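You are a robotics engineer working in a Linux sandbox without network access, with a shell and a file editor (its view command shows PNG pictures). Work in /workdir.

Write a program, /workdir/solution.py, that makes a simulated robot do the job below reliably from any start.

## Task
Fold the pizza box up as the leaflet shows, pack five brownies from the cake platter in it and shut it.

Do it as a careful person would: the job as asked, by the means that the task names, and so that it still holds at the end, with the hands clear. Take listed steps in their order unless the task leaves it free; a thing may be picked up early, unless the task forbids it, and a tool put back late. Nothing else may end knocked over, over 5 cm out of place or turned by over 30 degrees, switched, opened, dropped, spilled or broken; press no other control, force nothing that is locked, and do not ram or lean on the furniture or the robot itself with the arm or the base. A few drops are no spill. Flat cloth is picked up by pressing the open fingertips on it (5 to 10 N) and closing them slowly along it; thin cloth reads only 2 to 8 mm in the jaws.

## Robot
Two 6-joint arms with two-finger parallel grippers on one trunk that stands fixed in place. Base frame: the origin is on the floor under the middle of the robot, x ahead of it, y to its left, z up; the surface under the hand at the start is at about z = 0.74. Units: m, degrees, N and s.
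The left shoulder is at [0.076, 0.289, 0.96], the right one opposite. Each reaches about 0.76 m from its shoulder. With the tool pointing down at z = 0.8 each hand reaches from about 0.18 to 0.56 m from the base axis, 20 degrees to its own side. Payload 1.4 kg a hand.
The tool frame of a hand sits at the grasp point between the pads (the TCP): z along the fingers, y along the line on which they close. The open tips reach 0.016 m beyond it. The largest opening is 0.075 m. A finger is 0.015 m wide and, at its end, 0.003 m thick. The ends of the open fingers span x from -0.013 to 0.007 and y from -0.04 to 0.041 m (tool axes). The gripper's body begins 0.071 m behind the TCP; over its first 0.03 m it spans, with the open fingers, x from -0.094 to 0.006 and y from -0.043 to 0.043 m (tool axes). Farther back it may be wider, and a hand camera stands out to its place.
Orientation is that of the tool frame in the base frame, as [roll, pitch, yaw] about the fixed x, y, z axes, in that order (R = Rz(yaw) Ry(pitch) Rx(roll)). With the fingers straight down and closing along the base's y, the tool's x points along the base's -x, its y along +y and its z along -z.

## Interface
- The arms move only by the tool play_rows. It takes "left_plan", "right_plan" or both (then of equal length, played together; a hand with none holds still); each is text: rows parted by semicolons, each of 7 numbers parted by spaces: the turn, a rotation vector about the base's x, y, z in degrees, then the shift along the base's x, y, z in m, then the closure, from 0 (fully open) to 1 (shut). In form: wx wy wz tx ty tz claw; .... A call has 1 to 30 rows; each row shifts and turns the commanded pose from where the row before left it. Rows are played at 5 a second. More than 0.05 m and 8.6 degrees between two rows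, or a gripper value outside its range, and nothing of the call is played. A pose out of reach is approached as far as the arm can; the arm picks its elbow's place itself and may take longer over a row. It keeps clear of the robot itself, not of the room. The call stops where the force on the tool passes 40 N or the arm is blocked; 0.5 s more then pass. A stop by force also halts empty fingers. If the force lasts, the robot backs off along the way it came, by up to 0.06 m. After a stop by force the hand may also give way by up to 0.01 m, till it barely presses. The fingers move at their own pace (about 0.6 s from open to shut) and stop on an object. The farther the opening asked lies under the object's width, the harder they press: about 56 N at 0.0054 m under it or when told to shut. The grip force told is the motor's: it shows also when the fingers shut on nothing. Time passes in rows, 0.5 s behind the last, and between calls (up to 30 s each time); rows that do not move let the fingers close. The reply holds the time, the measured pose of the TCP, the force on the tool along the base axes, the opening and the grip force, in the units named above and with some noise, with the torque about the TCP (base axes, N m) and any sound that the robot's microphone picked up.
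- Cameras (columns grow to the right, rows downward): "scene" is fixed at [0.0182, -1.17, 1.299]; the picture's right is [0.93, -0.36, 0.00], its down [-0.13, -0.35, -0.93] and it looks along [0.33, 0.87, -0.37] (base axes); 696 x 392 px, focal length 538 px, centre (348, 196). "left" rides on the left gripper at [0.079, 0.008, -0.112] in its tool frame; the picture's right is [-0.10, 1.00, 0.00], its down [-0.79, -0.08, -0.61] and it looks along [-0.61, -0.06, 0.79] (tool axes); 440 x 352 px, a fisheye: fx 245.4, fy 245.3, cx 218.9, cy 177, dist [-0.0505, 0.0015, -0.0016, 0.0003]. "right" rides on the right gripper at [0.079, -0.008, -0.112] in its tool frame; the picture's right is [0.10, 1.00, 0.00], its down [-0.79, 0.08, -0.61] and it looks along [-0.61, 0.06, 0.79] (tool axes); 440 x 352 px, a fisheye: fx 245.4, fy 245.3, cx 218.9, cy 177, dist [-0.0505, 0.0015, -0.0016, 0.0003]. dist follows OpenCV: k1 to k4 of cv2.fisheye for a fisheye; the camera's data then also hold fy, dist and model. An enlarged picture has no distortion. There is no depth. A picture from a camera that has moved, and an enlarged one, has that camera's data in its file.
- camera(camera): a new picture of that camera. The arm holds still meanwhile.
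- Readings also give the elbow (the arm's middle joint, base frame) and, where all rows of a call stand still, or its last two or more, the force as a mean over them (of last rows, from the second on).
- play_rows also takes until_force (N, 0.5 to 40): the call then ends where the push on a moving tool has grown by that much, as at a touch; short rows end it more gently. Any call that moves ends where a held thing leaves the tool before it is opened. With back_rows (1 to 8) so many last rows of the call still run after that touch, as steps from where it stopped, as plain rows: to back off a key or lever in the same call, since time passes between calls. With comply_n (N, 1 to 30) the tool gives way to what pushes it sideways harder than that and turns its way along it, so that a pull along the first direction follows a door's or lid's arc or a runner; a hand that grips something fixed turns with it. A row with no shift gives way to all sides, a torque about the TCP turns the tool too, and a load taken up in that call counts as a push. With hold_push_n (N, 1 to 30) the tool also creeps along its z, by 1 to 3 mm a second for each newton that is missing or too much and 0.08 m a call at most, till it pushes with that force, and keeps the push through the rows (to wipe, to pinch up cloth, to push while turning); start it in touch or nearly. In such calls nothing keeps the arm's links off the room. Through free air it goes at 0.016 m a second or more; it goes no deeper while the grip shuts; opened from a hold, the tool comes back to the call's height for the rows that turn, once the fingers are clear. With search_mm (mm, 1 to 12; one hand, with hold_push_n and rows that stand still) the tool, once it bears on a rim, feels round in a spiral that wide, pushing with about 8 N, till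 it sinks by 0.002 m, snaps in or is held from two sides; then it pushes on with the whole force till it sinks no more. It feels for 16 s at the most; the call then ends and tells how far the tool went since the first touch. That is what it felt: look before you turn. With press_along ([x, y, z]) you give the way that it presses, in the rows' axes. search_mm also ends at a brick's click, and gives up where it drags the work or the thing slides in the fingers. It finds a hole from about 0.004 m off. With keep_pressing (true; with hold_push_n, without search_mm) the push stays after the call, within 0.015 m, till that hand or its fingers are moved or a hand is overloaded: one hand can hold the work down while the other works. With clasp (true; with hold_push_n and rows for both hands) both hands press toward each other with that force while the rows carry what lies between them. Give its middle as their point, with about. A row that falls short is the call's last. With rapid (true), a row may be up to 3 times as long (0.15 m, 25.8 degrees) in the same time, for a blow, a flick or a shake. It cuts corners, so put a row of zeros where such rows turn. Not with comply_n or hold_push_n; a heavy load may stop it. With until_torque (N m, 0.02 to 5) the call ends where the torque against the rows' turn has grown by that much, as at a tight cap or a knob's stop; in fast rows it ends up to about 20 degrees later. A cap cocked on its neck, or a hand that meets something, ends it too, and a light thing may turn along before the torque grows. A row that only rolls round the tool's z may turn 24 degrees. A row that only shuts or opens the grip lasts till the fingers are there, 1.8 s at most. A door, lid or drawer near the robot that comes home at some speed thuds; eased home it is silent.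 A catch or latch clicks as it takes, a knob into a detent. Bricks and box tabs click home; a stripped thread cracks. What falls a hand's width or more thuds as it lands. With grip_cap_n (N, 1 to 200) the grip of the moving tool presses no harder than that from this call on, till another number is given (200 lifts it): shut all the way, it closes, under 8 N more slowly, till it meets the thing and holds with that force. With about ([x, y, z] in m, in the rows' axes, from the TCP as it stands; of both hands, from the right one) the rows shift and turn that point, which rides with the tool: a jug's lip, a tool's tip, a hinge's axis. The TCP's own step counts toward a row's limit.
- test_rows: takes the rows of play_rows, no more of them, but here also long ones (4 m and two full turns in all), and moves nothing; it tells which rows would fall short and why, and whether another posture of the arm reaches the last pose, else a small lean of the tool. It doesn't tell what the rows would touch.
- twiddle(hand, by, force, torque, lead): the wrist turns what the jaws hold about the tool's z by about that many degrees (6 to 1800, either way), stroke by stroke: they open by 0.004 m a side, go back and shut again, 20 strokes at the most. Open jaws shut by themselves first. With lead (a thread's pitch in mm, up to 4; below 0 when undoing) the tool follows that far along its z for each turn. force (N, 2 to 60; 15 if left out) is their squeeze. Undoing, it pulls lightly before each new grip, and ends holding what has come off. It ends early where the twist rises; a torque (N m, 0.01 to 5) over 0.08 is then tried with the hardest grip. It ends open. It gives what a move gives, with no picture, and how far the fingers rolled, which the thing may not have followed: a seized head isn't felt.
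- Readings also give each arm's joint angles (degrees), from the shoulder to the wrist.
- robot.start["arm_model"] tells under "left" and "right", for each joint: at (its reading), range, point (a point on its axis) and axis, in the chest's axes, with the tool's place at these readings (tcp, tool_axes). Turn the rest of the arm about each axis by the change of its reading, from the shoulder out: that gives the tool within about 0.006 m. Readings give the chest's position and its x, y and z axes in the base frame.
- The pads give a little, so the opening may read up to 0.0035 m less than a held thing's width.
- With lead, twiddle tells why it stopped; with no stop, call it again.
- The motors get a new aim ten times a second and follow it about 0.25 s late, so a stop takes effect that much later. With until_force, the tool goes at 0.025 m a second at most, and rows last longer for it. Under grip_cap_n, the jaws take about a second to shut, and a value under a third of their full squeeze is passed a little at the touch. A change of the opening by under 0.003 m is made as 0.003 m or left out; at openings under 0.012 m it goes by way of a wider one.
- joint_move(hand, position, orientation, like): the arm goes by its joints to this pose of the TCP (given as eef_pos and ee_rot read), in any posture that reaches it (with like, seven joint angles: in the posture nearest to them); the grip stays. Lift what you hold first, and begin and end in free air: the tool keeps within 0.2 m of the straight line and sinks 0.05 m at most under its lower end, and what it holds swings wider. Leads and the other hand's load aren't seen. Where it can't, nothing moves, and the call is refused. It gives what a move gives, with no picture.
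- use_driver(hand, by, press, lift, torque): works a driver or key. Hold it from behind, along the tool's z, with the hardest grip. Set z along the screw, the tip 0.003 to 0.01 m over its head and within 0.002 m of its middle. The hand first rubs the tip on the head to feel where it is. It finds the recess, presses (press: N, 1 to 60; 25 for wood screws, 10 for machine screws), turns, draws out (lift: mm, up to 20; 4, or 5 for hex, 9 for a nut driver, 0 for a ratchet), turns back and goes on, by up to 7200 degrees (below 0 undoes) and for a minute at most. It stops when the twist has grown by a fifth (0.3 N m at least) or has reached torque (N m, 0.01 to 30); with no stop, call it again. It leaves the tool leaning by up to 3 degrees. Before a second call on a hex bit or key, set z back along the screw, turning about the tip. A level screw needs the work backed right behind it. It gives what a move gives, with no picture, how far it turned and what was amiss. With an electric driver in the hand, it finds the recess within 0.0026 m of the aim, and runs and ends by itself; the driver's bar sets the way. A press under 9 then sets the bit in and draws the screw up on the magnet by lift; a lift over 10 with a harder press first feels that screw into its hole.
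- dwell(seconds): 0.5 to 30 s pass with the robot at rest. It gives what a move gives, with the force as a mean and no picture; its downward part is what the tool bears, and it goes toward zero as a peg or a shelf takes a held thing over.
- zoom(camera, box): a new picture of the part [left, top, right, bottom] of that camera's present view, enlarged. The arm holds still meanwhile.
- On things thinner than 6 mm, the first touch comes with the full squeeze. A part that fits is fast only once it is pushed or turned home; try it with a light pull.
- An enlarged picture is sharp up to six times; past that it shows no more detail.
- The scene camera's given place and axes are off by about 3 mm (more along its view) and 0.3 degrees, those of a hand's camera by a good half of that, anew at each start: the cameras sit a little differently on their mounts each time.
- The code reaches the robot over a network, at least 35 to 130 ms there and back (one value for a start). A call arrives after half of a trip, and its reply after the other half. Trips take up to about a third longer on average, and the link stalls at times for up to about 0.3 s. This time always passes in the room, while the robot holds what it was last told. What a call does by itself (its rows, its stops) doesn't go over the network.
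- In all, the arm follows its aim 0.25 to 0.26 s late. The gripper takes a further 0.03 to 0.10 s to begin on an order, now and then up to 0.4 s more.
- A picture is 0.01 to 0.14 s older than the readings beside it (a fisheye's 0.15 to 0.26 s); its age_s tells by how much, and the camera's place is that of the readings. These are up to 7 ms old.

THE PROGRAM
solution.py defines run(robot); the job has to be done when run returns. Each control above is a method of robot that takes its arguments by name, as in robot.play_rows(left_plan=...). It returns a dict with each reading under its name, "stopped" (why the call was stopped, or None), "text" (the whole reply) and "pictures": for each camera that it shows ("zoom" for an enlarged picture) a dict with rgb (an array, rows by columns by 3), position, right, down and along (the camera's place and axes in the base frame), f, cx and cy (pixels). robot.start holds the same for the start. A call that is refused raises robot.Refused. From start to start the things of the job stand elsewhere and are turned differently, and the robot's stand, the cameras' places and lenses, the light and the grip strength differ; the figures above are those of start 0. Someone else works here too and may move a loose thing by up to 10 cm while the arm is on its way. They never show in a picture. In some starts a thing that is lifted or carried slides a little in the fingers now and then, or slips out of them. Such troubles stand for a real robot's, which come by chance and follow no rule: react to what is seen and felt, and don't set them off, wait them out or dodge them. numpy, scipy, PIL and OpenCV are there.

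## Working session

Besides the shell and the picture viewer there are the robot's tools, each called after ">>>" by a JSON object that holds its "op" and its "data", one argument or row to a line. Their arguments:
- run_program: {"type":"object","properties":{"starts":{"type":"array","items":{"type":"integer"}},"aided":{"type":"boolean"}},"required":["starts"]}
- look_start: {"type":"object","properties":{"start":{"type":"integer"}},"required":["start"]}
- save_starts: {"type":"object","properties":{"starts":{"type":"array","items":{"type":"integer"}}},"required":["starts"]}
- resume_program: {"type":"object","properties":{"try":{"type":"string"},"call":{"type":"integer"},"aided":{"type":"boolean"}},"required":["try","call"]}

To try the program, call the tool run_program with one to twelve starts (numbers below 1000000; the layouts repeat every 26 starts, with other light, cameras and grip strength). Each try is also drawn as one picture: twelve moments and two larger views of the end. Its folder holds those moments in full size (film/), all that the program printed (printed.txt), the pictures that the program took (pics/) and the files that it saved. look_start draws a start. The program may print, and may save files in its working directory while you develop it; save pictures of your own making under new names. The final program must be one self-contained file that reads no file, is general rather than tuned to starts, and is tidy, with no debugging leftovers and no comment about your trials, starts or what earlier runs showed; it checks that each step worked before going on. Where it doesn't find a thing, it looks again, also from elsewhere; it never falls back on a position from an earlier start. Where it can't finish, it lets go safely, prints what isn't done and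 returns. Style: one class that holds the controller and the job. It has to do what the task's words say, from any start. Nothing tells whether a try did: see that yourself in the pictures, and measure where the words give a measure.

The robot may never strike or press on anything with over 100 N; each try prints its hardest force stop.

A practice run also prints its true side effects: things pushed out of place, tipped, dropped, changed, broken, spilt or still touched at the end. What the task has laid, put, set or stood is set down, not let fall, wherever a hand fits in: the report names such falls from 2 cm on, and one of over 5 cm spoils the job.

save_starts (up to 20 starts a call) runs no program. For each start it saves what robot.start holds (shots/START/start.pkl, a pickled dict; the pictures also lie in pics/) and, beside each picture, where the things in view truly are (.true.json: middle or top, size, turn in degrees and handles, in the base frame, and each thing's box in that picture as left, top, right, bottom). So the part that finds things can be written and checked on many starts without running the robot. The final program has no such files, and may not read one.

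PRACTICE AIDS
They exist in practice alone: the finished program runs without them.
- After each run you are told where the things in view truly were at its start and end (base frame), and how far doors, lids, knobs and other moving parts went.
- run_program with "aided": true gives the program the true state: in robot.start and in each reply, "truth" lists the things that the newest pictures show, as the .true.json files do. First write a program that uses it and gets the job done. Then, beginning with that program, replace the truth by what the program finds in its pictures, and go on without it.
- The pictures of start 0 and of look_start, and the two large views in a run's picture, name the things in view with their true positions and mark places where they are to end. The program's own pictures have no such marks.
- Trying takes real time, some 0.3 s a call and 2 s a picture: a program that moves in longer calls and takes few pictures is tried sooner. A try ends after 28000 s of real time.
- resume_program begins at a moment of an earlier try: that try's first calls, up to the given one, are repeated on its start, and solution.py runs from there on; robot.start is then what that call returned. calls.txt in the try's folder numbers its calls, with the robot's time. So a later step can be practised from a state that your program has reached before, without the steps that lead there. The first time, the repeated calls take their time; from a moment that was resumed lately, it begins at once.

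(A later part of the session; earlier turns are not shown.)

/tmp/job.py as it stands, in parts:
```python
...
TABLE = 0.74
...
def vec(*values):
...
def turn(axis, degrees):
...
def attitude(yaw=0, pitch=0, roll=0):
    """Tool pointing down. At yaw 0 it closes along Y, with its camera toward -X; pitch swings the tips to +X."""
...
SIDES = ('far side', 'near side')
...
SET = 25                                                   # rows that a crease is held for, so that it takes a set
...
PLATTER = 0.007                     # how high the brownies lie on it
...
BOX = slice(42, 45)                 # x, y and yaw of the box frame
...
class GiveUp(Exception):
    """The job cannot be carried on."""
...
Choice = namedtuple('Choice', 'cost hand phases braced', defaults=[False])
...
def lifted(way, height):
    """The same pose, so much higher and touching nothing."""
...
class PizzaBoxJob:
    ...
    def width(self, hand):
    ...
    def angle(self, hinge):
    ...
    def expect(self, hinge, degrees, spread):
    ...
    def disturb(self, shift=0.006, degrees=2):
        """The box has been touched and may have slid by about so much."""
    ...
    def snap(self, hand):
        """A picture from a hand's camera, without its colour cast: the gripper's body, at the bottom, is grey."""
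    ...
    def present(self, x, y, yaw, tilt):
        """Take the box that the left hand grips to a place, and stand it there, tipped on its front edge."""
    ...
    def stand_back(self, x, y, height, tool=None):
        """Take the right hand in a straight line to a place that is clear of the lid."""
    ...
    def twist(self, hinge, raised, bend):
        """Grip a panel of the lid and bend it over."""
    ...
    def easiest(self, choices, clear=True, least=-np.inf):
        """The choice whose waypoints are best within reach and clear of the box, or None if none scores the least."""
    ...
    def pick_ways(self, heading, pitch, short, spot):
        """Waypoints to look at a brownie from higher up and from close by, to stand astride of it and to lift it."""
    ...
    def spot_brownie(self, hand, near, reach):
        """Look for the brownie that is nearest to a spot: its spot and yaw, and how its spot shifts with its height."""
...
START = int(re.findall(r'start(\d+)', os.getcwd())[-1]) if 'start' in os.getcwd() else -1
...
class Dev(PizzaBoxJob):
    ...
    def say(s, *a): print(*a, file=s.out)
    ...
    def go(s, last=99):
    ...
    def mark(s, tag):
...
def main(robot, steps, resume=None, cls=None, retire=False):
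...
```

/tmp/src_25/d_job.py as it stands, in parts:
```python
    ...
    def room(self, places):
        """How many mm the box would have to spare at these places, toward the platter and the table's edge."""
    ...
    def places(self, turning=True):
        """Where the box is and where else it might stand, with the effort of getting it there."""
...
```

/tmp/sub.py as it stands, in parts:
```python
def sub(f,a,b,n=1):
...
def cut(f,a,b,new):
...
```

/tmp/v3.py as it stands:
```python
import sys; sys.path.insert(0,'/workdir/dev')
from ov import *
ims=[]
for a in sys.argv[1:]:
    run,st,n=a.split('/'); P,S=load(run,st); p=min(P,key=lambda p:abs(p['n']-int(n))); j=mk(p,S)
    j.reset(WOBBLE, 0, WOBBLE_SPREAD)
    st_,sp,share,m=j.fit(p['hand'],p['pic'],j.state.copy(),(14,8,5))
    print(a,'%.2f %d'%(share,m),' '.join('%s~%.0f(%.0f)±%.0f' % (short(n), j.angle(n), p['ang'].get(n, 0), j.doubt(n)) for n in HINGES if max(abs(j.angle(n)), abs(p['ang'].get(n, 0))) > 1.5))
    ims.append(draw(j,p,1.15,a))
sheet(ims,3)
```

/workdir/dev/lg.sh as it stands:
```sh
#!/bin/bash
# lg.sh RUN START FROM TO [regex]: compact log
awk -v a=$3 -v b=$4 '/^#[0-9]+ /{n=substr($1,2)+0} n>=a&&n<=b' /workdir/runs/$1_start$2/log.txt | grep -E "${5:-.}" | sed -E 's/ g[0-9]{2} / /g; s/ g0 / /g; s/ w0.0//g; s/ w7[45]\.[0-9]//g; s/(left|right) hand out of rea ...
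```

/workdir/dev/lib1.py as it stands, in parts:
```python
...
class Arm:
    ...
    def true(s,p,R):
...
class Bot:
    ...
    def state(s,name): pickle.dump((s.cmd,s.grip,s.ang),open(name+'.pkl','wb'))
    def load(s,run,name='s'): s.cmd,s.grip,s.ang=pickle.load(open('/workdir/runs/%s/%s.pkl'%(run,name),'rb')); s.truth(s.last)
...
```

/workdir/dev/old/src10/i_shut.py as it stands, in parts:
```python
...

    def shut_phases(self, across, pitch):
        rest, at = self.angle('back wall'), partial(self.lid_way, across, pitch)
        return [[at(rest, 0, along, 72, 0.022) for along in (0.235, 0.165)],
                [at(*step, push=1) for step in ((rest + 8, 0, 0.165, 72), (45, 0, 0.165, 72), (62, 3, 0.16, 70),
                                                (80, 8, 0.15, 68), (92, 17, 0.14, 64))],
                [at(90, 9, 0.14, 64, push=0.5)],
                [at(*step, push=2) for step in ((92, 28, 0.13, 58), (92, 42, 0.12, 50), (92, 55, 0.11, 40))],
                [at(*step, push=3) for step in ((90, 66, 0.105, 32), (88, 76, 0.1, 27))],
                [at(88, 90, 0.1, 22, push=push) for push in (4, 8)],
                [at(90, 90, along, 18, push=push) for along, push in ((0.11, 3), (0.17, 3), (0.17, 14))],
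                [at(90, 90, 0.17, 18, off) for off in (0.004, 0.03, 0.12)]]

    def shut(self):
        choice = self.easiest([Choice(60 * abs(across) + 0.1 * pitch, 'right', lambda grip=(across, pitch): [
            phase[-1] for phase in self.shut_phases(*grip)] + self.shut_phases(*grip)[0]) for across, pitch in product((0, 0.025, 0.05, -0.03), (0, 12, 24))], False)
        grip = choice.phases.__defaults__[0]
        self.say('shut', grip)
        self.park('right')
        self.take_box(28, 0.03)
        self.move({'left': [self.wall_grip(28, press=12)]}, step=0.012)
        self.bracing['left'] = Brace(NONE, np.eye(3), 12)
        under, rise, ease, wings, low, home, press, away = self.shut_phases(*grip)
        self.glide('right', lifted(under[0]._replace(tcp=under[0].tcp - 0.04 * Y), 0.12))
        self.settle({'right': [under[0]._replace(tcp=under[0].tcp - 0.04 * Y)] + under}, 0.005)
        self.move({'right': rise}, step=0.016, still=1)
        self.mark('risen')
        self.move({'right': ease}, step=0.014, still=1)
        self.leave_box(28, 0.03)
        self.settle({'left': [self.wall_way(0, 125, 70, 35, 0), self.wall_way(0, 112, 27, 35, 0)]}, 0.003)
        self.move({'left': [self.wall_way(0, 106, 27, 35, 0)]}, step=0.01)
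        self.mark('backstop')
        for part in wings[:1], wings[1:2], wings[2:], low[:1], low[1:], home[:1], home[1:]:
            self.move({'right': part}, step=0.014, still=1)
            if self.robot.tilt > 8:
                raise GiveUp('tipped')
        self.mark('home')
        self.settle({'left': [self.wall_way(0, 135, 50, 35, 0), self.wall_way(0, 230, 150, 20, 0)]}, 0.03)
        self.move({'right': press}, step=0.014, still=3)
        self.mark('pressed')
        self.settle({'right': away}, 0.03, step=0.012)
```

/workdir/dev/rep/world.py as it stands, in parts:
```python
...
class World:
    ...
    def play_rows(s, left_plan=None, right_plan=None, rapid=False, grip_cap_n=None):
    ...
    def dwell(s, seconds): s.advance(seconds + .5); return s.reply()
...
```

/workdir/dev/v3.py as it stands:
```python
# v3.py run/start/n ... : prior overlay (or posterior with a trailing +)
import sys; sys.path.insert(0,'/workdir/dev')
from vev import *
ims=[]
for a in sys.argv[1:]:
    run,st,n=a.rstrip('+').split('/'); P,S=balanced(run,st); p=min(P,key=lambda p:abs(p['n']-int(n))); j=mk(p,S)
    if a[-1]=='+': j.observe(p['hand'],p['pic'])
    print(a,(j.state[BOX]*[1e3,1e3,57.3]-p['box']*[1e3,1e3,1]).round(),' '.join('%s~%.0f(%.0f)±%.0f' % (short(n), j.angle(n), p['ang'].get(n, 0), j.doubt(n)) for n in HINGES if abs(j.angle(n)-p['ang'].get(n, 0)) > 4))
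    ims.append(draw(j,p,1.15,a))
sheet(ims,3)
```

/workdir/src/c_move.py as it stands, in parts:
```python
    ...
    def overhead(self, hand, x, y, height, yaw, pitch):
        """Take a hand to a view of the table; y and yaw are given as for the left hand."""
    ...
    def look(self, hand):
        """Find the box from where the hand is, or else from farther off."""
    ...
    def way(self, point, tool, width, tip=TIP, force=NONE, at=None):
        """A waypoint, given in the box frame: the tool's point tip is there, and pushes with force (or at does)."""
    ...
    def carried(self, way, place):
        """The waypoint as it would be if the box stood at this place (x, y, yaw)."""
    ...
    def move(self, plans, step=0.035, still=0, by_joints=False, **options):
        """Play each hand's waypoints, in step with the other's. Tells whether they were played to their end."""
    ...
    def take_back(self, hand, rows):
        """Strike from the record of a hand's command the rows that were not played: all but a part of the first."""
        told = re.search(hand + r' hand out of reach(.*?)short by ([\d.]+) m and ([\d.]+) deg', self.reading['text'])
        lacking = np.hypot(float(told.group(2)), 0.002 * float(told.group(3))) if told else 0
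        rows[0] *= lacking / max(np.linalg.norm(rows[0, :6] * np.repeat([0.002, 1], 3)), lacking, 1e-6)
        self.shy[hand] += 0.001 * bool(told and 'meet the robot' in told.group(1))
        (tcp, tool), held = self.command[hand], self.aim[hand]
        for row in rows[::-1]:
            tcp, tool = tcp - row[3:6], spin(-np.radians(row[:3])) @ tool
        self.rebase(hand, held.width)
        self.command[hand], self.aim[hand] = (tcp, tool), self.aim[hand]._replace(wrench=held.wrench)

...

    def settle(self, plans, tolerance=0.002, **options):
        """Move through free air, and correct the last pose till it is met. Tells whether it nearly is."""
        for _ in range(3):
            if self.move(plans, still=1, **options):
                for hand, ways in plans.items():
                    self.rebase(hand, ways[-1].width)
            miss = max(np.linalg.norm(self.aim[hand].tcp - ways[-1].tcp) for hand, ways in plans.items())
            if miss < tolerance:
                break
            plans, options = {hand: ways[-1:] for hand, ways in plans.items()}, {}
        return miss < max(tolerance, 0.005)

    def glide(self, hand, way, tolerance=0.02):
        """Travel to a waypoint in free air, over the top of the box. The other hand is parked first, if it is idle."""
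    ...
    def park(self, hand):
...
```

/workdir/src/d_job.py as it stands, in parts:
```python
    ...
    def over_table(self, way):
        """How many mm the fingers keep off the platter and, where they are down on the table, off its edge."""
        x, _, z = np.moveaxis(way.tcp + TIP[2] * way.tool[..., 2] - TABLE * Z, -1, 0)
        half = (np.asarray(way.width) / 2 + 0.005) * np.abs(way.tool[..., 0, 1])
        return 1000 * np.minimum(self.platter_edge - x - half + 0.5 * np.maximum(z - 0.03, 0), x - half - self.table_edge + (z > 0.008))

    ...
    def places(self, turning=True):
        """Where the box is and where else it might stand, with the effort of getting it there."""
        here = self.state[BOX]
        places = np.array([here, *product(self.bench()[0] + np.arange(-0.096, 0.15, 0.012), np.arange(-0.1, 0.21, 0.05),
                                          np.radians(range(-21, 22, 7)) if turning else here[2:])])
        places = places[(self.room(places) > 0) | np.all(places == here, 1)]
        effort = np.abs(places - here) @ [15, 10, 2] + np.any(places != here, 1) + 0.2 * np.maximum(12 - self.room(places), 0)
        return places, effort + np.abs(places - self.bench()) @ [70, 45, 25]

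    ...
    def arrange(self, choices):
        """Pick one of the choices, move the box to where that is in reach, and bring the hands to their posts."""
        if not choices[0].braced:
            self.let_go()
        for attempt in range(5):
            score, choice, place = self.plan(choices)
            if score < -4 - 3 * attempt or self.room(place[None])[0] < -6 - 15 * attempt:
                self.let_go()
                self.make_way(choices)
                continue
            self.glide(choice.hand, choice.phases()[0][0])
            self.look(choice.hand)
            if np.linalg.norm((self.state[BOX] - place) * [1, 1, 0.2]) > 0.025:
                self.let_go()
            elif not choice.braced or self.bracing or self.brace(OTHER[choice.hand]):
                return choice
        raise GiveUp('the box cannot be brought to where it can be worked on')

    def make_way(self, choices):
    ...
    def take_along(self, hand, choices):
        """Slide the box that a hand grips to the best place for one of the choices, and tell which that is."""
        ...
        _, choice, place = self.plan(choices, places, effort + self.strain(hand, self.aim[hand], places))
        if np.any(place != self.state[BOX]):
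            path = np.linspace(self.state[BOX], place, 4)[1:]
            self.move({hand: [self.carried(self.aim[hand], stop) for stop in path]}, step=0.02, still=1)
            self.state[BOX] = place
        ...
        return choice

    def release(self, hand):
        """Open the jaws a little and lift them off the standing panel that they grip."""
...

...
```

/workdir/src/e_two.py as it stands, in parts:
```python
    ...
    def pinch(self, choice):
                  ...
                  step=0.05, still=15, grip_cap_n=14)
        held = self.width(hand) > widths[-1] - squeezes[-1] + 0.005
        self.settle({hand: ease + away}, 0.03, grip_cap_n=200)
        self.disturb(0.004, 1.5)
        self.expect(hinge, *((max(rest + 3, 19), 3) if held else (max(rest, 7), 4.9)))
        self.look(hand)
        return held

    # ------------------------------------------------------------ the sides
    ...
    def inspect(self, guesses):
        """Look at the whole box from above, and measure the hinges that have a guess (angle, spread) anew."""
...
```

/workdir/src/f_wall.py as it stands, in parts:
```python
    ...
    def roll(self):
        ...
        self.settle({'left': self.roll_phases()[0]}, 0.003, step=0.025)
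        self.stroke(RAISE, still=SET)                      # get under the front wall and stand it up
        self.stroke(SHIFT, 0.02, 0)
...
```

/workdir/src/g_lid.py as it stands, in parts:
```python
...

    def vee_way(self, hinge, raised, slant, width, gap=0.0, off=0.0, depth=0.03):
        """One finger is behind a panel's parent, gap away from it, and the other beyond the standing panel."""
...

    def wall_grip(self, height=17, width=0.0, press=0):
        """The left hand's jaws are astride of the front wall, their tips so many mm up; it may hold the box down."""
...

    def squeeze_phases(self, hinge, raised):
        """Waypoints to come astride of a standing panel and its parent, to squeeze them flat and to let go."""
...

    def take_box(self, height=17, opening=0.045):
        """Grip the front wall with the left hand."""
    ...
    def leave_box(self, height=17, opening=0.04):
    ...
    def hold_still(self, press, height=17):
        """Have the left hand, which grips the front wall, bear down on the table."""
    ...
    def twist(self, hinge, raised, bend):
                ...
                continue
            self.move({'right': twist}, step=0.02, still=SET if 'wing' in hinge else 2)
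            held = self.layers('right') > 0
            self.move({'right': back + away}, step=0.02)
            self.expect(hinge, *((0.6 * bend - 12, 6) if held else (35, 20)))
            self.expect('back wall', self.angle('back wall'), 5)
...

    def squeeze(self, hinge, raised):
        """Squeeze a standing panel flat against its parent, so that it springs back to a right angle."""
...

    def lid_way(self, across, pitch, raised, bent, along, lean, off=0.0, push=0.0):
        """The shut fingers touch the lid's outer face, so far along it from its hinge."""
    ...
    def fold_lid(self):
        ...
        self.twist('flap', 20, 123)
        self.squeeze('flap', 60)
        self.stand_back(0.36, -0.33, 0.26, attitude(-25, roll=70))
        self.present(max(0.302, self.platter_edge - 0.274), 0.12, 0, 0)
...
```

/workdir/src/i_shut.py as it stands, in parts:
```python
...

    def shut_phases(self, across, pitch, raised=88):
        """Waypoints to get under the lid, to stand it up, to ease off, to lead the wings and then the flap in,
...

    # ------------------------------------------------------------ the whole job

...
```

```bash
cd /workdir; python3 dev/v3.py 087/39/40+ 087/39/52+ 086/13/20+ ; W=110 dev/lg.sh 086 13 17 42 | grep -v WHY; python3 - <<'E'
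import json,glob
for s in (13,):
    f=glob.glob('/workdir/shots/%d/**/*scene*.true.json'%s,recursive=True)
    d=json.load(open(f[0])); d=d if isinstance(d,list) else d.get('things',d)
    print([(t['name'],t.get('centre') or t.get('top'),t.get('size')) for t in d if 'pizza' not in t['name'] and t['name']!='brownie'])
E
```

```text
087/39/40+ [ 2. -4.  0.] 
087/39/52+ [ 2. -4.  0.] nS~7(0)±5
086/13/20+ [-0. -5.  1.] 
#17 survey SEE r ok 0.96 160 est 476,-115,-5.2 
MARK stage1 #17 
EDGES table 0.326 platter 0.676 loose [[ 713.2 -254.9 0. 8.1]
 [ 711.4 -99.8 0. 8.5]
 [ 708.3 -22.6 0. 8.3]
 [ 720.6 -169.6 21. 6.3]]
PLAN arrange s-27 - r near side 0 [90. 0. 0.]
PLAN make_way s-16 [ 496. -100. -5.] r near side -0.07 [-90. 0. 0.]
PLAN make_way s12 - r [0. 0. 0.] [0. 0. 0.]
#18 make_way |r -2,0,103 F-2,-2,0 
#19 make_way SEE r ok 0.89 159 est 476,-115,-5.2 
#20 drag |r 1,-0,28 F-0,-0,1 
#21 drag |r -1,1,4 F-1,-0,11 
#22 drag B499,-95,-7.0 |r 26,23,3 F-5,-4,8 
#23 drag B501,-94,-7.0 |r 17,18,110 F2,1,0 
#24 make_way SEE r ok 0.92 151 est 502,-98,-7.0 
PLAN arrange s-2 - r near side -0.07 [-90. 0. 0.]
#25 arrange |r -110,-69,107 F2,1,0 
#26 arrange SEE r ok 0.92 143 est 502,-99,-7.0 
#27 pinch |r -112,-72,19 F0,1,0 
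#28 pinch |r -118,-69,15 F-0,0,0 
#29 pinch |r -120,-72,3 F-1,0,15 
#30 pinch |r -121,-71,1 F2,1,15 
#31 pinch B500,-94,-7.0 |r -121,-71,2 F6,2,15 
#32 pinch B498,-94,-7.0 |r -120,-71,2 w60.8 F-0,-1,18 
#33 pinch B503,-95,-7.0 nS=38 |r -117,-75,20 w47.2 F-6,-1,20 
#34 pinch B505,-95,-7.0 nS=17 |r -115,-68,93 F1,0,0 
#35 pinch SEE r ok 0.92 127 est 505,-98,-6.8 nS~18(17)±2
PLAN twist_sid s-1 [376. 0. 14.] l near side 0 [-90. -25. 0.]
PLAN arrange s20 - l near side 0 [-90. -25. 0.]
#36 park |r -159,-370,227 F-0,0,-2 
#37 arrange |l -120,1,96 F-1,2,-0 
#38 arrange SEE l ok 0.95 137 est 504,-98,-6.9 nS~17(17)±2
#39 grip_side |l -117,-1,50 F1,-0,0 
#40 grip_side |l -118,2,45 F-0,0,1 
#41 grip_side |l -119,-0,11 F0,-0,1 
#42 grip_side B516,-98,-7.0 nS=30 |l -120,6,6 w31.2 F-5,2,9 
[]
```

View /tmp/a.png

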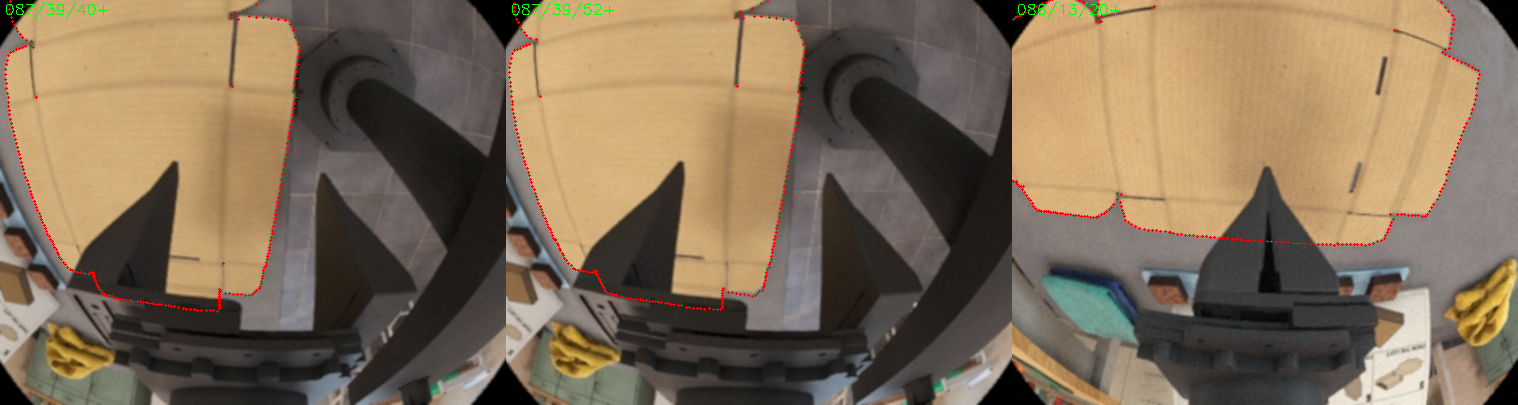

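```bash
cd /workdir; W=165 dev/lg.sh 087 33 221 252 | cut -c1-165;  W=130 dev/lg.sh 087 29 150 260 "raise_bac|hold_stil|present" | head -12; cat src/f_wall.py | sed -n 25,60p
```

```text
#221 fold_fron |l -49,85,87 w27.0 F1,0,0 
MARK stage5 #221 nS=91 nFE=90 nBE=97 FW=90 WT=87 IW=92 fS=82 fFE=90 fBE=97
#222 take_box |l -23,103,91 w45.1 F-1,2,1 
#223 take_box SEE l ok 0.84 160 est 372,9,0.3 FW~89(90)±1 WT~89(87)±2 IW~90(92)±2 fS~90(82)±1 fFE~90(90)±2 fBE~99(97)±2 nS~89(91)±1 nFE~90(90)±2 nBE~103(97)±4
#224 take_box |l -16,98,62 w45.1 F-1,-0,0 
#225 take_box |l -17,97,15 w45.1 F-1,-0,1 
#226 take_box IW=95 WT=85 |l -19,96,12 w8.8 F-0,1,0 
#227 raise_bac B372,2,-1.0 fS=91 nBE=94 |r -4,-332,249 F1,-1,-1 
#228 present B362,176,-1.0 tilt31 |l -18,99,20 w8.8 F-1,-1,-1 
#229 present B361,176,-1.0 tilt31 |l -19,98,21 w8.8 F-0,0,-1 
#230 present B362,175,-1.0 tilt31 |l -17,96,22 w8.8 F2,-0,0 
#231 hold_stil B361,173,-1.0 tilt32 |l -19,99,11 w8.8 F-1,-2,3 
#232 raise_bac L=-2 |r -19,-349,-60 F0,-0,1 
#233 raise_bac B362,153,0.0 tilt3 L=13 |l -18,95,12 w8.8 F-0,1,2 |r -19,-292,142 F0,-1,-0 
#234 hold_stil B361,154,0.0 tilt2 |l -17,98,12 w8.8 F1,-1,13 
#235 raise_bac B361,154,0.0 tilt1 L=16 |r -21,-62,181 F-1,-2,1 
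#236 raise_bac B361,154,0.0 L=1 |r -19,-405,113 F0,1,1 
#237 stand_bac |r -19,-401,311 F0,-0,-1 
#238 raise_bac SEE r ok 0.84 124 est 353,164,0.8 FW~90(90)±2 WT~89(85)±3 IW~90(96)±3 BW~31(0)±1 fS~90(91)±2 fFE~89(90)±3 fBE~99(97)±3 nS~89(90)±2 nFE~90(90)±3 nBE~10
#239 present B368,297,-23.0 tilt14 IW=96 WT=84 |l -16,96,21 w8.8 F-2,-1,-1 
#240 hold_stil |l -15,98,12 w8.8 F1,-1,2 
#241 peer |r 158,-326,178 F-2,-2,-1 
#242 peer SEE r ok 0.91 217 est 356,305,-21.9 FW~91(90)±2 WT~89(84)±3 IW~90(96)±3 BW~31(0)±2 fS~89(91)±2 fFE~89(90)±3 fBE~99(97)±3 nS~90(90)±2 nFE~89(90)±3 nBE~103(9
#243 twist B367,297,-23.0 tilt14 |r 124,-278,105 w64.9 F-0,-0,0 
#244 twist fW=-0 L=-0 |r 125,-278,103 w2.0 F0,-1,0 
#246 twist B368,297,-22.0 tilt13 fW=159 FL=-19 |r 65,-284,96 w2.6 F2,1,1 
#247 twist B367,297,-23.0 tilt14 FL=-8 fW=94 |r 88,-310,192 w25.0 F0,-0,-1 
#248 stand_bac |r 86,-428,182 F-0,1,2 
#249 present B365,250,-10.0 tilt12 |l -16,98,20 w8.8 F2,1,-0 
#250 present B366,250,-10.0 tilt13 |l -16,97,23 w8.8 F0,1,-2 
#251 hold_stil B366,249,-11.0 tilt13 |l -15,98,11 w8.8 F1,0,1 
#252 peer B366,248,-11.0 tilt13 |r -151,-310,203 F-0,0,0 
#195 raise_bac B404,6,-1.0 nBE=95 |r -25,-325,248 F1,0,-0 
#196 present B368,182,0.0 tilt31 WT=86 |l -15,99,20 w8.9 F1,0,-1 
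#197 present B363,182,0.0 tilt31 |l -20,98,21 w8.9 F-0,1,-0 
#198 present B367,182,0.0 tilt31 |l -15,96,23 w8.9 F1,1,-1 
#199 hold_stil B364,179,0.0 tilt32 |l -20,98,12 w8.9 F-0,-0,1 
#200 raise_bac L=-2 |r -21,-347,-63 F1,-1,-1 
#201 raise_bac B364,158,1.0 tilt3 L=13 |l -21,95,13 w8.9 F-2,2,-0 |r -21,-292,141 F-0,-1,0 
#202 hold_stil B364,159,0.0 tilt2 |l -19,97,13 w8.9 F0,-1,13 
#203 raise_bac B364,159,0.0 tilt1 L=17 |r -21,-61,181 F-0,-2,0 
#204 raise_bac B364,159,0.0 IW=95 L=2 |r -21,-404,110 F-1,1,2 
#206 raise_bac SEE r ok 0.91 141 est 355,161,0.2 FW~88(90)±2 WT~89(86)±3 IW~90(95)±3 BW~33(0)±1 fS~91(91)±2 fFE~89(90)±3 fBE~102(9
#207 present B368,303,-22.0 tilt14 IW=96 WT=84 |l -17,95,23 w8.9 F-0,-1,-0 
                [at(raised, slope, push=push) for raised, slope, push in ((15, 80, 2), (35, 98, 2.5), (55, 108, 3), (70, 110, 3))],
                [at(35, 85), at(35, 85, 0.04), at(35, 85, 0.04, 0.04)]]

    def roll_phases(self):
        return [[self.wall_way(*step) for step in steps] for steps in (DUCK, RAISE, SHIFT, OVER, PRESS, HOLD, EASE, FOLD, DESCEND)
                ] + [[self.heel_way(28, 0, 27)], [self.heel_way(100, 27, pitch=0)]]

    def wall_choices(self):
        return [Choice(0, 'left', lambda: self.pinch_phases('inner wall', -0.022, attitude()) + self.stand_phases() + self.roll_phases(), True)]

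    def lift_inner_wall(self):
        """Pinch the inner wall till its edge stays off the table, so that a finger can get under it."""
        for _ in range(6):
            if self.pinch(self.arrange([Choice(0, 'left', partial(self.pinch_phases, 'inner wall', -0.022, attitude()))])):
                return

    def stand_front_wall(self):
        """Crease the inner wall, grip it, and lift the front wall by it till that stays off the table."""
        for _ in range(4):
            if self.angle('inner wall') + self.angle('wall top') + self.angle('front wall') < 14:
                self.lift_inner_wall()
            self.arrange([Choice(0, 'left', lambda: self.stand_phases() + self.roll_phases(), True)])
            come, hook, around, grip, lift, away = self.stand_phases()
            self.settle({'left': come}, 0.002)
            self.move({'left': hook}, step=0.012)
            self.move({'left': around}, step=0.025, still=1)
            self.move({'left': grip}, still=3, grip_cap_n=20)
            held = self.layers('left') == 1
            if held:
                self.move({'left': lift}, step=0.012, still=10)
                held = self.layers('left') == 1
                self.move({'left': away}, step=0.02, grip_cap_n=200)
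            if held:
                return
            self.settle({'left': around[:-3:-1]}, 0.03, grip_cap_n=200)
            self.disturb(0.003, 1)
```

```bash
cd /workdir; W=400 dev/lg.sh 087 33 253 330 | sed -E 's/(FW|WT|IW|fS|nS|fFE|nFE|fBE|nBE)~[^ ]* ?//g' | cut -c1-125 | head -50
```

```text
#253 peer SEE r ok 0.93 232 est 363,255,-9.9 BW~28(0)±2 FL~-0(-8)±0 fW~89(94)±7 
#254 twist |r -119,-276,108 w64.9 F-1,-0,1 
#255 twist B365,249,-11.0 tilt13 nW=27 |r -121,-275,108 w2.0 F-0,-1,1 
#257 twist B367,248,-10.0 tilt12 IW=98 WT=83 nW=158 FL=-25 L=-1 |r -64,-279,101 w2.6 F-3,-2,2 
#258 twist B366,248,-11.0 tilt13 FL=-11 nW=93 |r -87,-318,187 w25.0 F-1,-0,-1 
#259 stand_bac |r 58,-534,178 F-0,2,-0 
#260 present B361,139,8.0 tilt6 |l -17,99,22 w8.8 F1,0,-1 
#261 hold_stil B361,137,8.0 tilt5 |l -18,99,13 w8.8 F-0,1,2 
#262 peer B361,138,8.0 tilt5 |r -33,-383,195 F-0,-0,0 
#263 peer SEE r ok 0.90 139 est 349,141,8.1 BW~28(0)±2 FL~-0(-11)±0 fW~87(94)±2 nW~89(93)±7
#264 twist B361,137,8.0 tilt5 |r 2,-332,122 w65.1 F-0,-1,0 
#265 twist B361,138,8.0 tilt5 FL=-0 L=0 |r 3,-332,120 w2.0 F-0,0,1 
#266 twist B361,139,7.0 tilt4 FL=122 |r 3,-314,93 w2.0 F-2,-1,1 
#267 twist B362,138,8.0 tilt5 FL=63 |r -32,-313,201 w25.0 F-0,-0,-1 
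#268 peer |r -30,-350,150 F1,-1,1 
#269 peer SEE r ok 0.75 142 est 349,142,8.0 BW~27(0)±2 FL~59(63)±2 fW~86(94)±2 nW~105(93)±5
#270 squeeze |r 2,-288,115 F-0,0,1 
#271 squeeze B364,150,9.0 IW=99 FL=108 WT=82 L=13 |r 14,-206,188 w8.8 F-1,-3,0 
#272 squeeze |r 15,-206,189 F1,-1,3 
#273 squeeze B362,143,8.0 tilt3 FL=63 |r -27,-345,142 F0,2,-1 
#274 peer |r -31,-351,144 F-1,2,-0 
#275 peer SEE r ok 0.60 101 est 346,136,8.0 BW~27(0)±2 L~-1(13)±3 FL~19(63)±3 fW~86(94)±3 nW~105(93)±5
#276 squeeze L=4 |r 3,-288,114 F1,-1,0 
#277 squeeze B364,150,10.0 FL=104 L=21 |r 15,-205,189 w8.2 F1,-2,3 
#278 squeeze |r 14,-206,188 F-1,-2,2 
#279 squeeze B361,143,9.0 tilt3 FL=63 |r -28,-345,140 F0,1,-0 
#280 peer |r -31,-352,144 F-0,1,1 
#281 peer SEE r ok 0.57 105 est 343,132,7.4 BW~26(0)±2 L~-1(21)±3 FL~25(63)±4 fW~86(94)±3 nW~110(93)±4
#282 squeeze L=8 |r 1,-289,112 F-1,1,0 
#283 squeeze B362,151,10.0 WT=81 FL=89 L=42 |r 10,-206,183 w7.1 F-1,-2,1 
#284 squeeze FL=91 L=40 |r 11,-206,183 F1,-1,1 
#285 squeeze B360,143,8.0 tilt3 FL=63 |r -27,-347,140 F-0,1,-1 
GIVEUP the flap does not stay folded in
MARK stop #285 nS=90 nFE=90 nBE=94 FW=90 WT=81 IW=100 FL=63 fS=91 nW=93 L=40 fFE=90 fBE=97 fW=94
#286 retire |r -27,-347,140 F1,1,-1 
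#287 retire |r -28,-351,191 F-1,0,-1 
#288 park |r -118,-587,171 F-0,1,-1 
#289 leave_box B350,129,8.0 WT=79 IW=100 |l -17,96,73 w39.8 F1,1,-0 
#290 park |l -4,319,222 w72.9 F-0,-1,-1 
MARK end #290 nS=90 nFE=90 nBE=94 FW=90 WT=79 IW=100 FL=62 fS=91 nW=93 L=40 fFE=90 fBE=97 fW=94
```

```bash
cd /workdir; cp -r src /tmp/src_26; cat /tmp/sub.py; cat > /tmp/p1.py <<'E'
exec(open('/tmp/sub.py').read())
# stage 2
sub('d_job.py',"x - half - self.table_edge + (z > 0.008))","x - half - self.table_edge - 0.012 + (z > 0.008))")
sub('d_job.py',"places = places[(self.room(places) > 0) | np.all(places == here, 1)]","places = places[(self.room(places) > -6) | np.all(places == here, 1)]")
sub('d_job.py',"+ 0.2 * np.maximum(12 - self.room(places), 0)","+ np.interp(self.room(places), (-30, 0, 12), (17, 2.4, 0))")
sub('d_job.py',"if score < -4 - 3 * attempt or self.room(place[None])[0] < -6 - 15 * attempt:","if score < -4 - 3 * attempt or self.room(place[None])[0] < -10 - 15 * attempt:")
cut('d_job.py',"        if np.any(place != self.state[BOX]):\n","        return choice\n\n    def release","""        if np.any(place != self.state[BOX]):
            self.slide(hand, place)
""")
sub('d_job.py',"    def release(self, hand):","""    def slide(self, hand, place):
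        \"\"\"Slide the box that a hand grips to a place. The hand goes a little farther, since the box holds it back.\"\"\"
        shift = (place - self.state[BOX]) * [1, 1, 0]
        path = np.linspace(self.state[BOX], place + 0.004 * shift / (np.linalg.norm(shift) + 0.002), 4)[1:]
        self.move({hand: [self.carried(self.aim[hand], stop) for stop in path]}, step=0.02, still=1)
        self.state[BOX] = place
        self.disturb(0.004, 2)

    def release(self, hand):""")
sub('c_move.py',"self.shy[hand] += 0.001 * bool(told and 'meet the robot' in told.group(1))","self.shy[hand] = min(self.shy[hand] + 0.001 * bool(told and 'meet the robot' in told.group(1)), 0.006)")
sub('e_two.py',"""        held = self.width(hand) > widths[-1] - squeezes[-1] + 0.005
        self.settle({hand: ease + away}, 0.03, grip_cap_n=200)
        self.disturb(0.004, 1.5)
        self.expect(hinge, *((max(rest + 3, 19), 3) if held else (max(rest, 7), 4.9)))
        self.look(hand)
        return held
""","""        held = self.reading[hand + '_gripper_force'] > 6 if hinge in SIDES else self.width(hand) > widths[-1] - squeezes[-1] + 0.005
        self.settle({hand: ease + away}, 0.03, grip_cap_n=200)
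        self.disturb(0.004, 1.5)
        if hinge == 'near side' and not held:              # its angle hardly shows from straight above
            hand = 'right'
            self.overhead(hand, max(self.state[BOX][0] - 0.13, 0.28), 0.13 - self.state[BOX][1], 0.22, 0, -6)
            self.expect(hinge, rest + 12, 16)
        else:
            self.expect(hinge, *((max(rest + 3, 19), 3) if held else (max(rest, 7), 4.9)))
        self.look(hand)
        return held
""")
# lid: no squeeze
cut('g_lid.py',"    def vee_way(","    def wall_grip(","")
cut('g_lid.py',"    def squeeze_phases(","    def take_box(","")
cut('g_lid.py',"    def squeeze(self","    def lid_way(","")
sub('g_lid.py',"        self.squeeze('flap', 60)\n","")
sub('g_lid.py',"still=SET if 'wing' in hinge else 2)","still=SET)")
sub('g_lid.py',"(0.6 * bend - 12, 6) if held","(0.6 * bend - 6, 6) if held")
cut('i_shut.py',"    def shut_phases(","    # ------------------------------------------------------------ the whole job",'''    def shut_phases(self, across, pitch):
        """Waypoints to come behind the lid, to stand it up, to lead its wings and then its flap in, to press it down
        and to come away."""
        rest, bent, at = self.angle('back wall'), self.angle('lid'), partial(self.lid_way, across, pitch)
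        over = [at(*step, push=2) for step in ((92, 28, 0.13, 58), (92, 42, 0.12, 50), (92, 55, 0.11, 40), (90, 67, 0.105, 32))
                if sum(step[:2]) > min(rest + bent, 150)]
        if rest + bent < 60:
            come = [at(rest, bent, 0.27, 72, 0.03), at(rest, bent, 0.165, 72, 0.022)]
            rise = [at(*step, push=1) for step in ((rest + 8, bent, 0.165, 72), *self.RISE)] + [at(90, 9, 0.14, 64, push=0.5)]
        else:
            come, rise = [at(rest, bent, 0.12, np.interp(rest + bent, (100, 160), (64, 32)), off) for off in (0.06, 0.02)], []
        return [come, rise, over, [at(*step, push=3) for step in ((90, 75, 0.1, 27), (90, 82, 0.1, 24))],
                [at(90, 90, 0.1, 22, push=push) for push in (3, 8)], [at(90, 90, 0.1, 22, off) for off in (0.004, 0.03, 0.12)]]

    def lid_path(self, across, pitch):
        return [way for phase in self.shut_phases(across, pitch) for way in phase[:1] + phase[-1:]]

    @staticmethod
    def front_ways(way, steps):
        """Waypoints of the left hand's shut fingers in front of the box, from steps of y and z in mm and of lean."""
        return [way(vec(0, y, z) / 1000, turn(X, -lean) @ attitude(), 0) for y, z, lean in steps]

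    def lower_lid(self):
        """Push the lid over with the right hand, while the left one steadies the box and then tucks the flap in."""
        front, lying = partial(self.front_ways, self.way), self.angle('back wall') + self.angle('lid') < 60
        self.park('right')
        if lying:
            self.take_box(28, 0.03)
            place = vec(max(0.35, self.table_edge + 0.08), 0.12, 0)
            if np.linalg.norm((place - self.state[BOX]) * [1, 0.4, 0.2]) > 0.015:
                self.hold_still(0, 28)
                self.slide('left', place)
            self.hold_still(12, 28)
        else:
            self.glide('left', front([(150, 90, 35)])[0])
            self.bracing.add('left')
        choice = self.easiest([Choice(60 * abs(across) + 0.1 * pitch, 'right', partial(self.lid_path, across, pitch))
                               for across, pitch in product((0, 0.025, 0.05, -0.03, -0.06), (0, 12, 24))], False)
        come, rise, over, tuck, press, away = self.shut_phases(*choice.phases.args)
        self.glide('right', lifted(come[0], 0.12 * lying))
        if not self.settle({'right': come}, 0.005) and self.miss('right', come[-1]) > 0.02:
            raise GiveUp('the lid is out of reach')
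        if lying:
            self.move({'right': rise}, step=0.016, still=1)
            self.leave_box(28, 0.03)
        self.bracing.clear()
        self.settle({'left': front([(125, 70, 35), (112, 27, 35)])}, 0.004, step=0.02)
        self.move({'left': front([(106, 27, 35)])}, step=0.01)
        self.move({'right': over}, step=0.012, still=1)
        self.settle({'left': front([(118, 32, 35), (125, 62, 25)])}, 0.003, step=0.02)
        self.move({'left': front([(88, 62, 25)])}, step=0.008, still=1)
        self.move({'right': tuck}, step=0.008, still=2)
        self.settle({'left': front([(125, 68, 25), (200, 150, 25)])}, 0.03, step=0.025)
        self.move({'right': press}, step=0.01, still=SET)
        self.settle({'right': away}, 0.03, step=0.012)
        self.disturb(0.008, 3)

    def shut(self):
        for _ in range(3):
            self.lower_lid()
            self.park('right')
            self.inspect({'back wall': (85, 14), 'lid': (80, 16)})
            if self.angle('back wall') + self.angle('lid') > 171:
                return
        raise GiveUp('the lid does not stay shut')

''')
sub('c_move.py',"            miss = max(np.linalg.norm(self.aim[hand].tcp - ways[-1].tcp) for hand, ways in plans.items())","            miss = max(self.miss(hand, ways[-1]) for hand, ways in plans.items())")
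sub('c_move.py',"    def settle(self","    def miss(self, hand, way):\n        return np.linalg.norm(self.aim[hand].tcp - way.tcp)\n\n    def settle(self")
E
python3 /tmp/p1.py; sed -n '/def holds_wall/,/^$/p;/def press_wall/,/^$/p' src/f_wall.py; grep -n "twist\b\|squeeze\|stand_bac\|MARK" runs/087_start29/log.txt | tail -22 | cut -c1-110
```

```text
def sub(f,a,b,n=1):
    f='/workdir/src/'+f; s=open(f).read(); assert s.count(a)>=1,(f,a); assert n==0 or s.count(a)==n,(f,a,s.count(a)); open(f,'w').write(s.replace(a,b))
def cut(f,a,b,new):
    "replace from the start of a up to the start of b (None = end)"
    f='/workdir/src/'+f; s=open(f).read(); i=s.index(a); k=len(s) if b is None else s.index(b,i+1); open(f,'w').write(s[:i]+new+s[k:])
    def press_wall(self):
        """Press the locked wall's top flat again, after the box was handled by it."""
        choice = self.easiest([Choice(60 * abs(across), 'left', partial(self.press_phases, across, yaw))
                               for across, yaw in product((0, 0.03, 0.06, -0.03), (90, -90))], False)
        self.glide('left', choice.phases()[0])
        self.observe('left', self.snap('left'))
        above, near, *down, thrust = choice.phases()
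        self.settle({'left': [near]}, 0.002)
        self.move({'left': down}, step=0.012, still=2)
        self.move({'left': [thrust]}, step=0.1)
        self.move({'left': down[-1:]}, step=0.015, still=SET)
        self.settle({'left': [down[1], near, above]}, 0.03, step=0.02)
        self.disturb(0.002, 0.5)

    def holds_wall(self):
        return 0.0065 < self.width('left') < 0.0108

236:#216 t459 stand_bac:1512  |r 83,-433,175 w75.0 g0 F0,-1,0 
241:#221 t468 twist:1524 B366,254,-9.0 tilt13  |r -119,-272,118 w65.2 g0 F-0,1,1 
242:#222 t475 twist:1525 B366,254,-10.0 tilt13 nW=26 |r -119,-272,114 w2.5 g23 F1,-1,0 
243:#224 t488 twist:1530 B366,253,-9.0 tilt13 nW=157 FL=-25 L=-1 |r -64,-278,102 w3.4 g58 F-2,-1,1 
244:#225 t492 twist:1532 B367,252,-10.0 tilt14 FL=-12 nW=92 |r -87,-309,195 w25.0 g0 F-1,-1,-2 
245:#226 t497 stand_bac:1512  |r 55,-537,182 w75.0 g0 F-1,0,-1 
250:#231 t505 twist:1524 L=0 |r 2,-328,132 w65.2 g0 F-1,-1,1 
251:#232 t512 twist:1525 FL=1 L=1 |r 2,-327,129 w2.3 g32 F1,-1,0 
252:#233 t517 twist:1530 B367,144,8.0 tilt4 FL=121 IW=98 WT=82 |r 4,-314,102 w2.3 g32 F-1,-2,-0 
253:#234 t521 twist:1532 FL=62 |r -31,-304,211 w25.3 g0 F-1,-0,-1 
256:#237 t527 squeeze:1545  |r 3,-279,129 w74.3 g0 F-2,-0,-0 
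257:#238 t528 squeeze:1545  |r 2,-280,125 w74.3 g0 F-0,-1,0 
259:#241 t535 squeeze:1546 B367,148,9.0 tilt3  |r 8,-196,187 w7.7 g2 F-0,-1,2 
260:#241 t535 squeeze:1546  |r 8,-196,187 w7.7 g2 F-0,-1,2 
261:#242 t536 squeeze:1547 IW=99 WT=81 L=-0 |r 8,-196,188 w6.4 g41 F0,-0,2 
262:#243 t540 squeeze:1549 B366,147,8.0 tilt4 FL=99 |r -27,-333,155 w75.0 g0 F1,1,-1 
263:#244 t542 stand_bac:1512  |r -58,-475,208 w75.0 g0 F-0,1,-0 
275:MARK stage6 #256 t569 nFE=90 IW=90 WT=89 nBE=95 fBE=98 FW=89 nS=90 fS=91 FL=99 fW=94 nW=92 fFE=90
365:MARK stage7 #359 t729 BW=25 nFE=90 IW=90 WT=89 nBE=95 fBE=98 FW=89 nS=90 fS=91 FL=99 L=-12 fW=94 nW=92 fFE
425:MARK stage8 #421 t881 BW=35 nFE=90 IW=90 WT=89 nBE=97 fBE=99 FW=89 nS=89 fS=91 FL=109 L=40 fW=94 nW=92 fFE
426:MARK stop #421 t881 BW=35 nFE=90 IW=90 WT=89 nBE=97 fBE=99 FW=89 nS=89 fS=91 FL=109 L=40 fW=94 nW=92 fFE=9
429:MARK end #423 t885 BW=35 nFE=90 IW=90 WT=89 nBE=97 fBE=99 FW=89 nS=89 fS=91 FL=109 L=40 fW=94 nW=92 fFE=90
```

```bash
cd /workdir; cat > /tmp/p2.py <<'E'
exec(open('/tmp/sub.py').read())
cut('i_shut.py',"    @staticmethod\n    def front_ways","    def lower_lid",'''    def in_front(self, *steps):
        """Waypoints of the left hand's shut fingers in front of the box, from steps of y and z in mm and of lean."""
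        return {'left': [self.way(vec(0, y, z) / 1000, turn(X, -lean) @ attitude(), 0) for y, z, lean in steps]}

''')
sub('i_shut.py',"        front, lying = partial(self.front_ways, self.way), self.angle","        lying = self.angle")
sub('i_shut.py',"                self.hold_still(0, 28)\n","")
sub('i_shut.py',"""        else:
            self.glide('left', front([(150, 90, 35)])[0])
            self.bracing.add('left')
""","")
sub('i_shut.py',"        self.bracing.clear()\n        self.settle({'left': front","        self.settle({'left': front")
import re
s=open('/workdir/src/i_shut.py').read()
s=re.sub(r"\{'left': front\(\[(.*?)\]\)\}",r"self.in_front(\1)",s); open('/workdir/src/i_shut.py','w').write(s)
E
python3 /tmp/p2.py; grep -n in_front src/i_shut.py
cat > /tmp/x2.py <<'E'
def shut_exp(j):
    x = np.clip(0.355, j.table_edge + 0.04, j.platter_edge - 0.14)
    j.present(x, 0.14, 8, 6)
    j.twist('flap', 20, 123)
    j.stand_back(0.36, -0.33, 0.26, attitude(-25, roll=70))
    j.present(max(0.302, j.platter_edge - 0.274), 0.12, 0, 0)
    j.leave_box()
    j.expect('back wall', 24, 7); j.expect('lid', -3, 7)
    j.mark('ready')
    j.shut()
    j.robot.dwell(seconds=20); j.snap('left'); j.mark('after')
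def grip_exp(j):
    j.go(1)
    hand = 'right'; j.park('left')
    B = sorted(j.loose, key=lambda b: b[1])
    M = {41: [('all', 1.5), ('all', 2.5), ('all', 3.5), ('step', 200)], 43: [('step', 200), ('step', 3), ('one', 200), ('all', 2)],
         44: [('all', 1), ('one', 2), ('all', 3), ('step', 200)]}[START]
    for b, (kind, cap) in zip(B, M):
        spot, grip = vec(b[0], b[1], TABLE + PLATTER), (0, 38, 0.009)
        j.glide(hand, j.pick_ways(*grip, spot)[0], 0.01)
        spot = j.spot_brownie(hand, spot, 0.05)[0]
        j.settle({hand: j.pick_ways(*grip, spot)[1:2]}, 0.004)
        spot = j.spot_brownie(hand, spot, 0.04)[0]
        _, close, around, up = j.pick_ways(*grip, spot)
        j.settle({hand: [close]}, 0.003)
        j.move({hand: [around]}, step=0.015, still=1)
        o = []
        def rows(ws, **k):
            t = j.robot.t
            r = j.robot.play_rows(right_plan=';'.join('0 0 0 0 0 0 %.4f' % (1 - w / 75) for w in ws), **k)
            o.append('%.1f/%.1f%s(%.0fs)' % (1e3 * r['right_grip_width'], r['right_gripper_force'], 'S' * bool(r['stopped']), j.robot.t - t))
        for rep in range(3):
            if kind == 'all': rows([0] * 3, grip_cap_n=cap); rows([0] * 3)
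            if kind == 'one': rows([43] * 3, grip_cap_n=cap); rows([43] * 3)
            if kind == 'step':
                for w in (53, 49.5, 46, 42.5): rows([w] * 2, grip_cap_n=cap)
            o.append('|'); rows([62] * 2, grip_cap_n=200); o.pop()
        j.say('GRIP', kind, cap, ' '.join(o))
        j.aim[hand] = j.aim[hand]._replace(width=0.062)
        j.move({hand: [lifted(around, 0.075)]})
def run(robot):
    if START == 29: main(robot, shut_exp, '087', retire=True)
    elif START in (41, 43, 44): main(robot, grip_exp)
    else: main(robot, lambda j: j.go(2))
E
dev/mk.sh /tmp/x2.py; sed -n 224,229p runs/087_start29/calls.txt | cut -c1-100
```

```text
21:    def in_front(self, *steps):
44:        self.settle(self.in_front((125, 70, 35), (112, 27, 35)), 0.004, step=0.02)
45:        self.move(self.in_front((106, 27, 35)), step=0.01)
47:        self.settle(self.in_front((118, 32, 35), (125, 62, 25)), 0.003, step=0.02)
48:        self.move(self.in_front((88, 62, 25)), step=0.008, still=1)
50:        self.settle(self.in_front((125, 68, 25), (200, 150, 25)), 0.03, step=0.025)
224 487.5 s play_rows
225 492.5 s play_rows
226 496.8 s play_rows
227 499.1 s play_rows
228 500.1 s play_rows
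229 501.8 s play_rows
```

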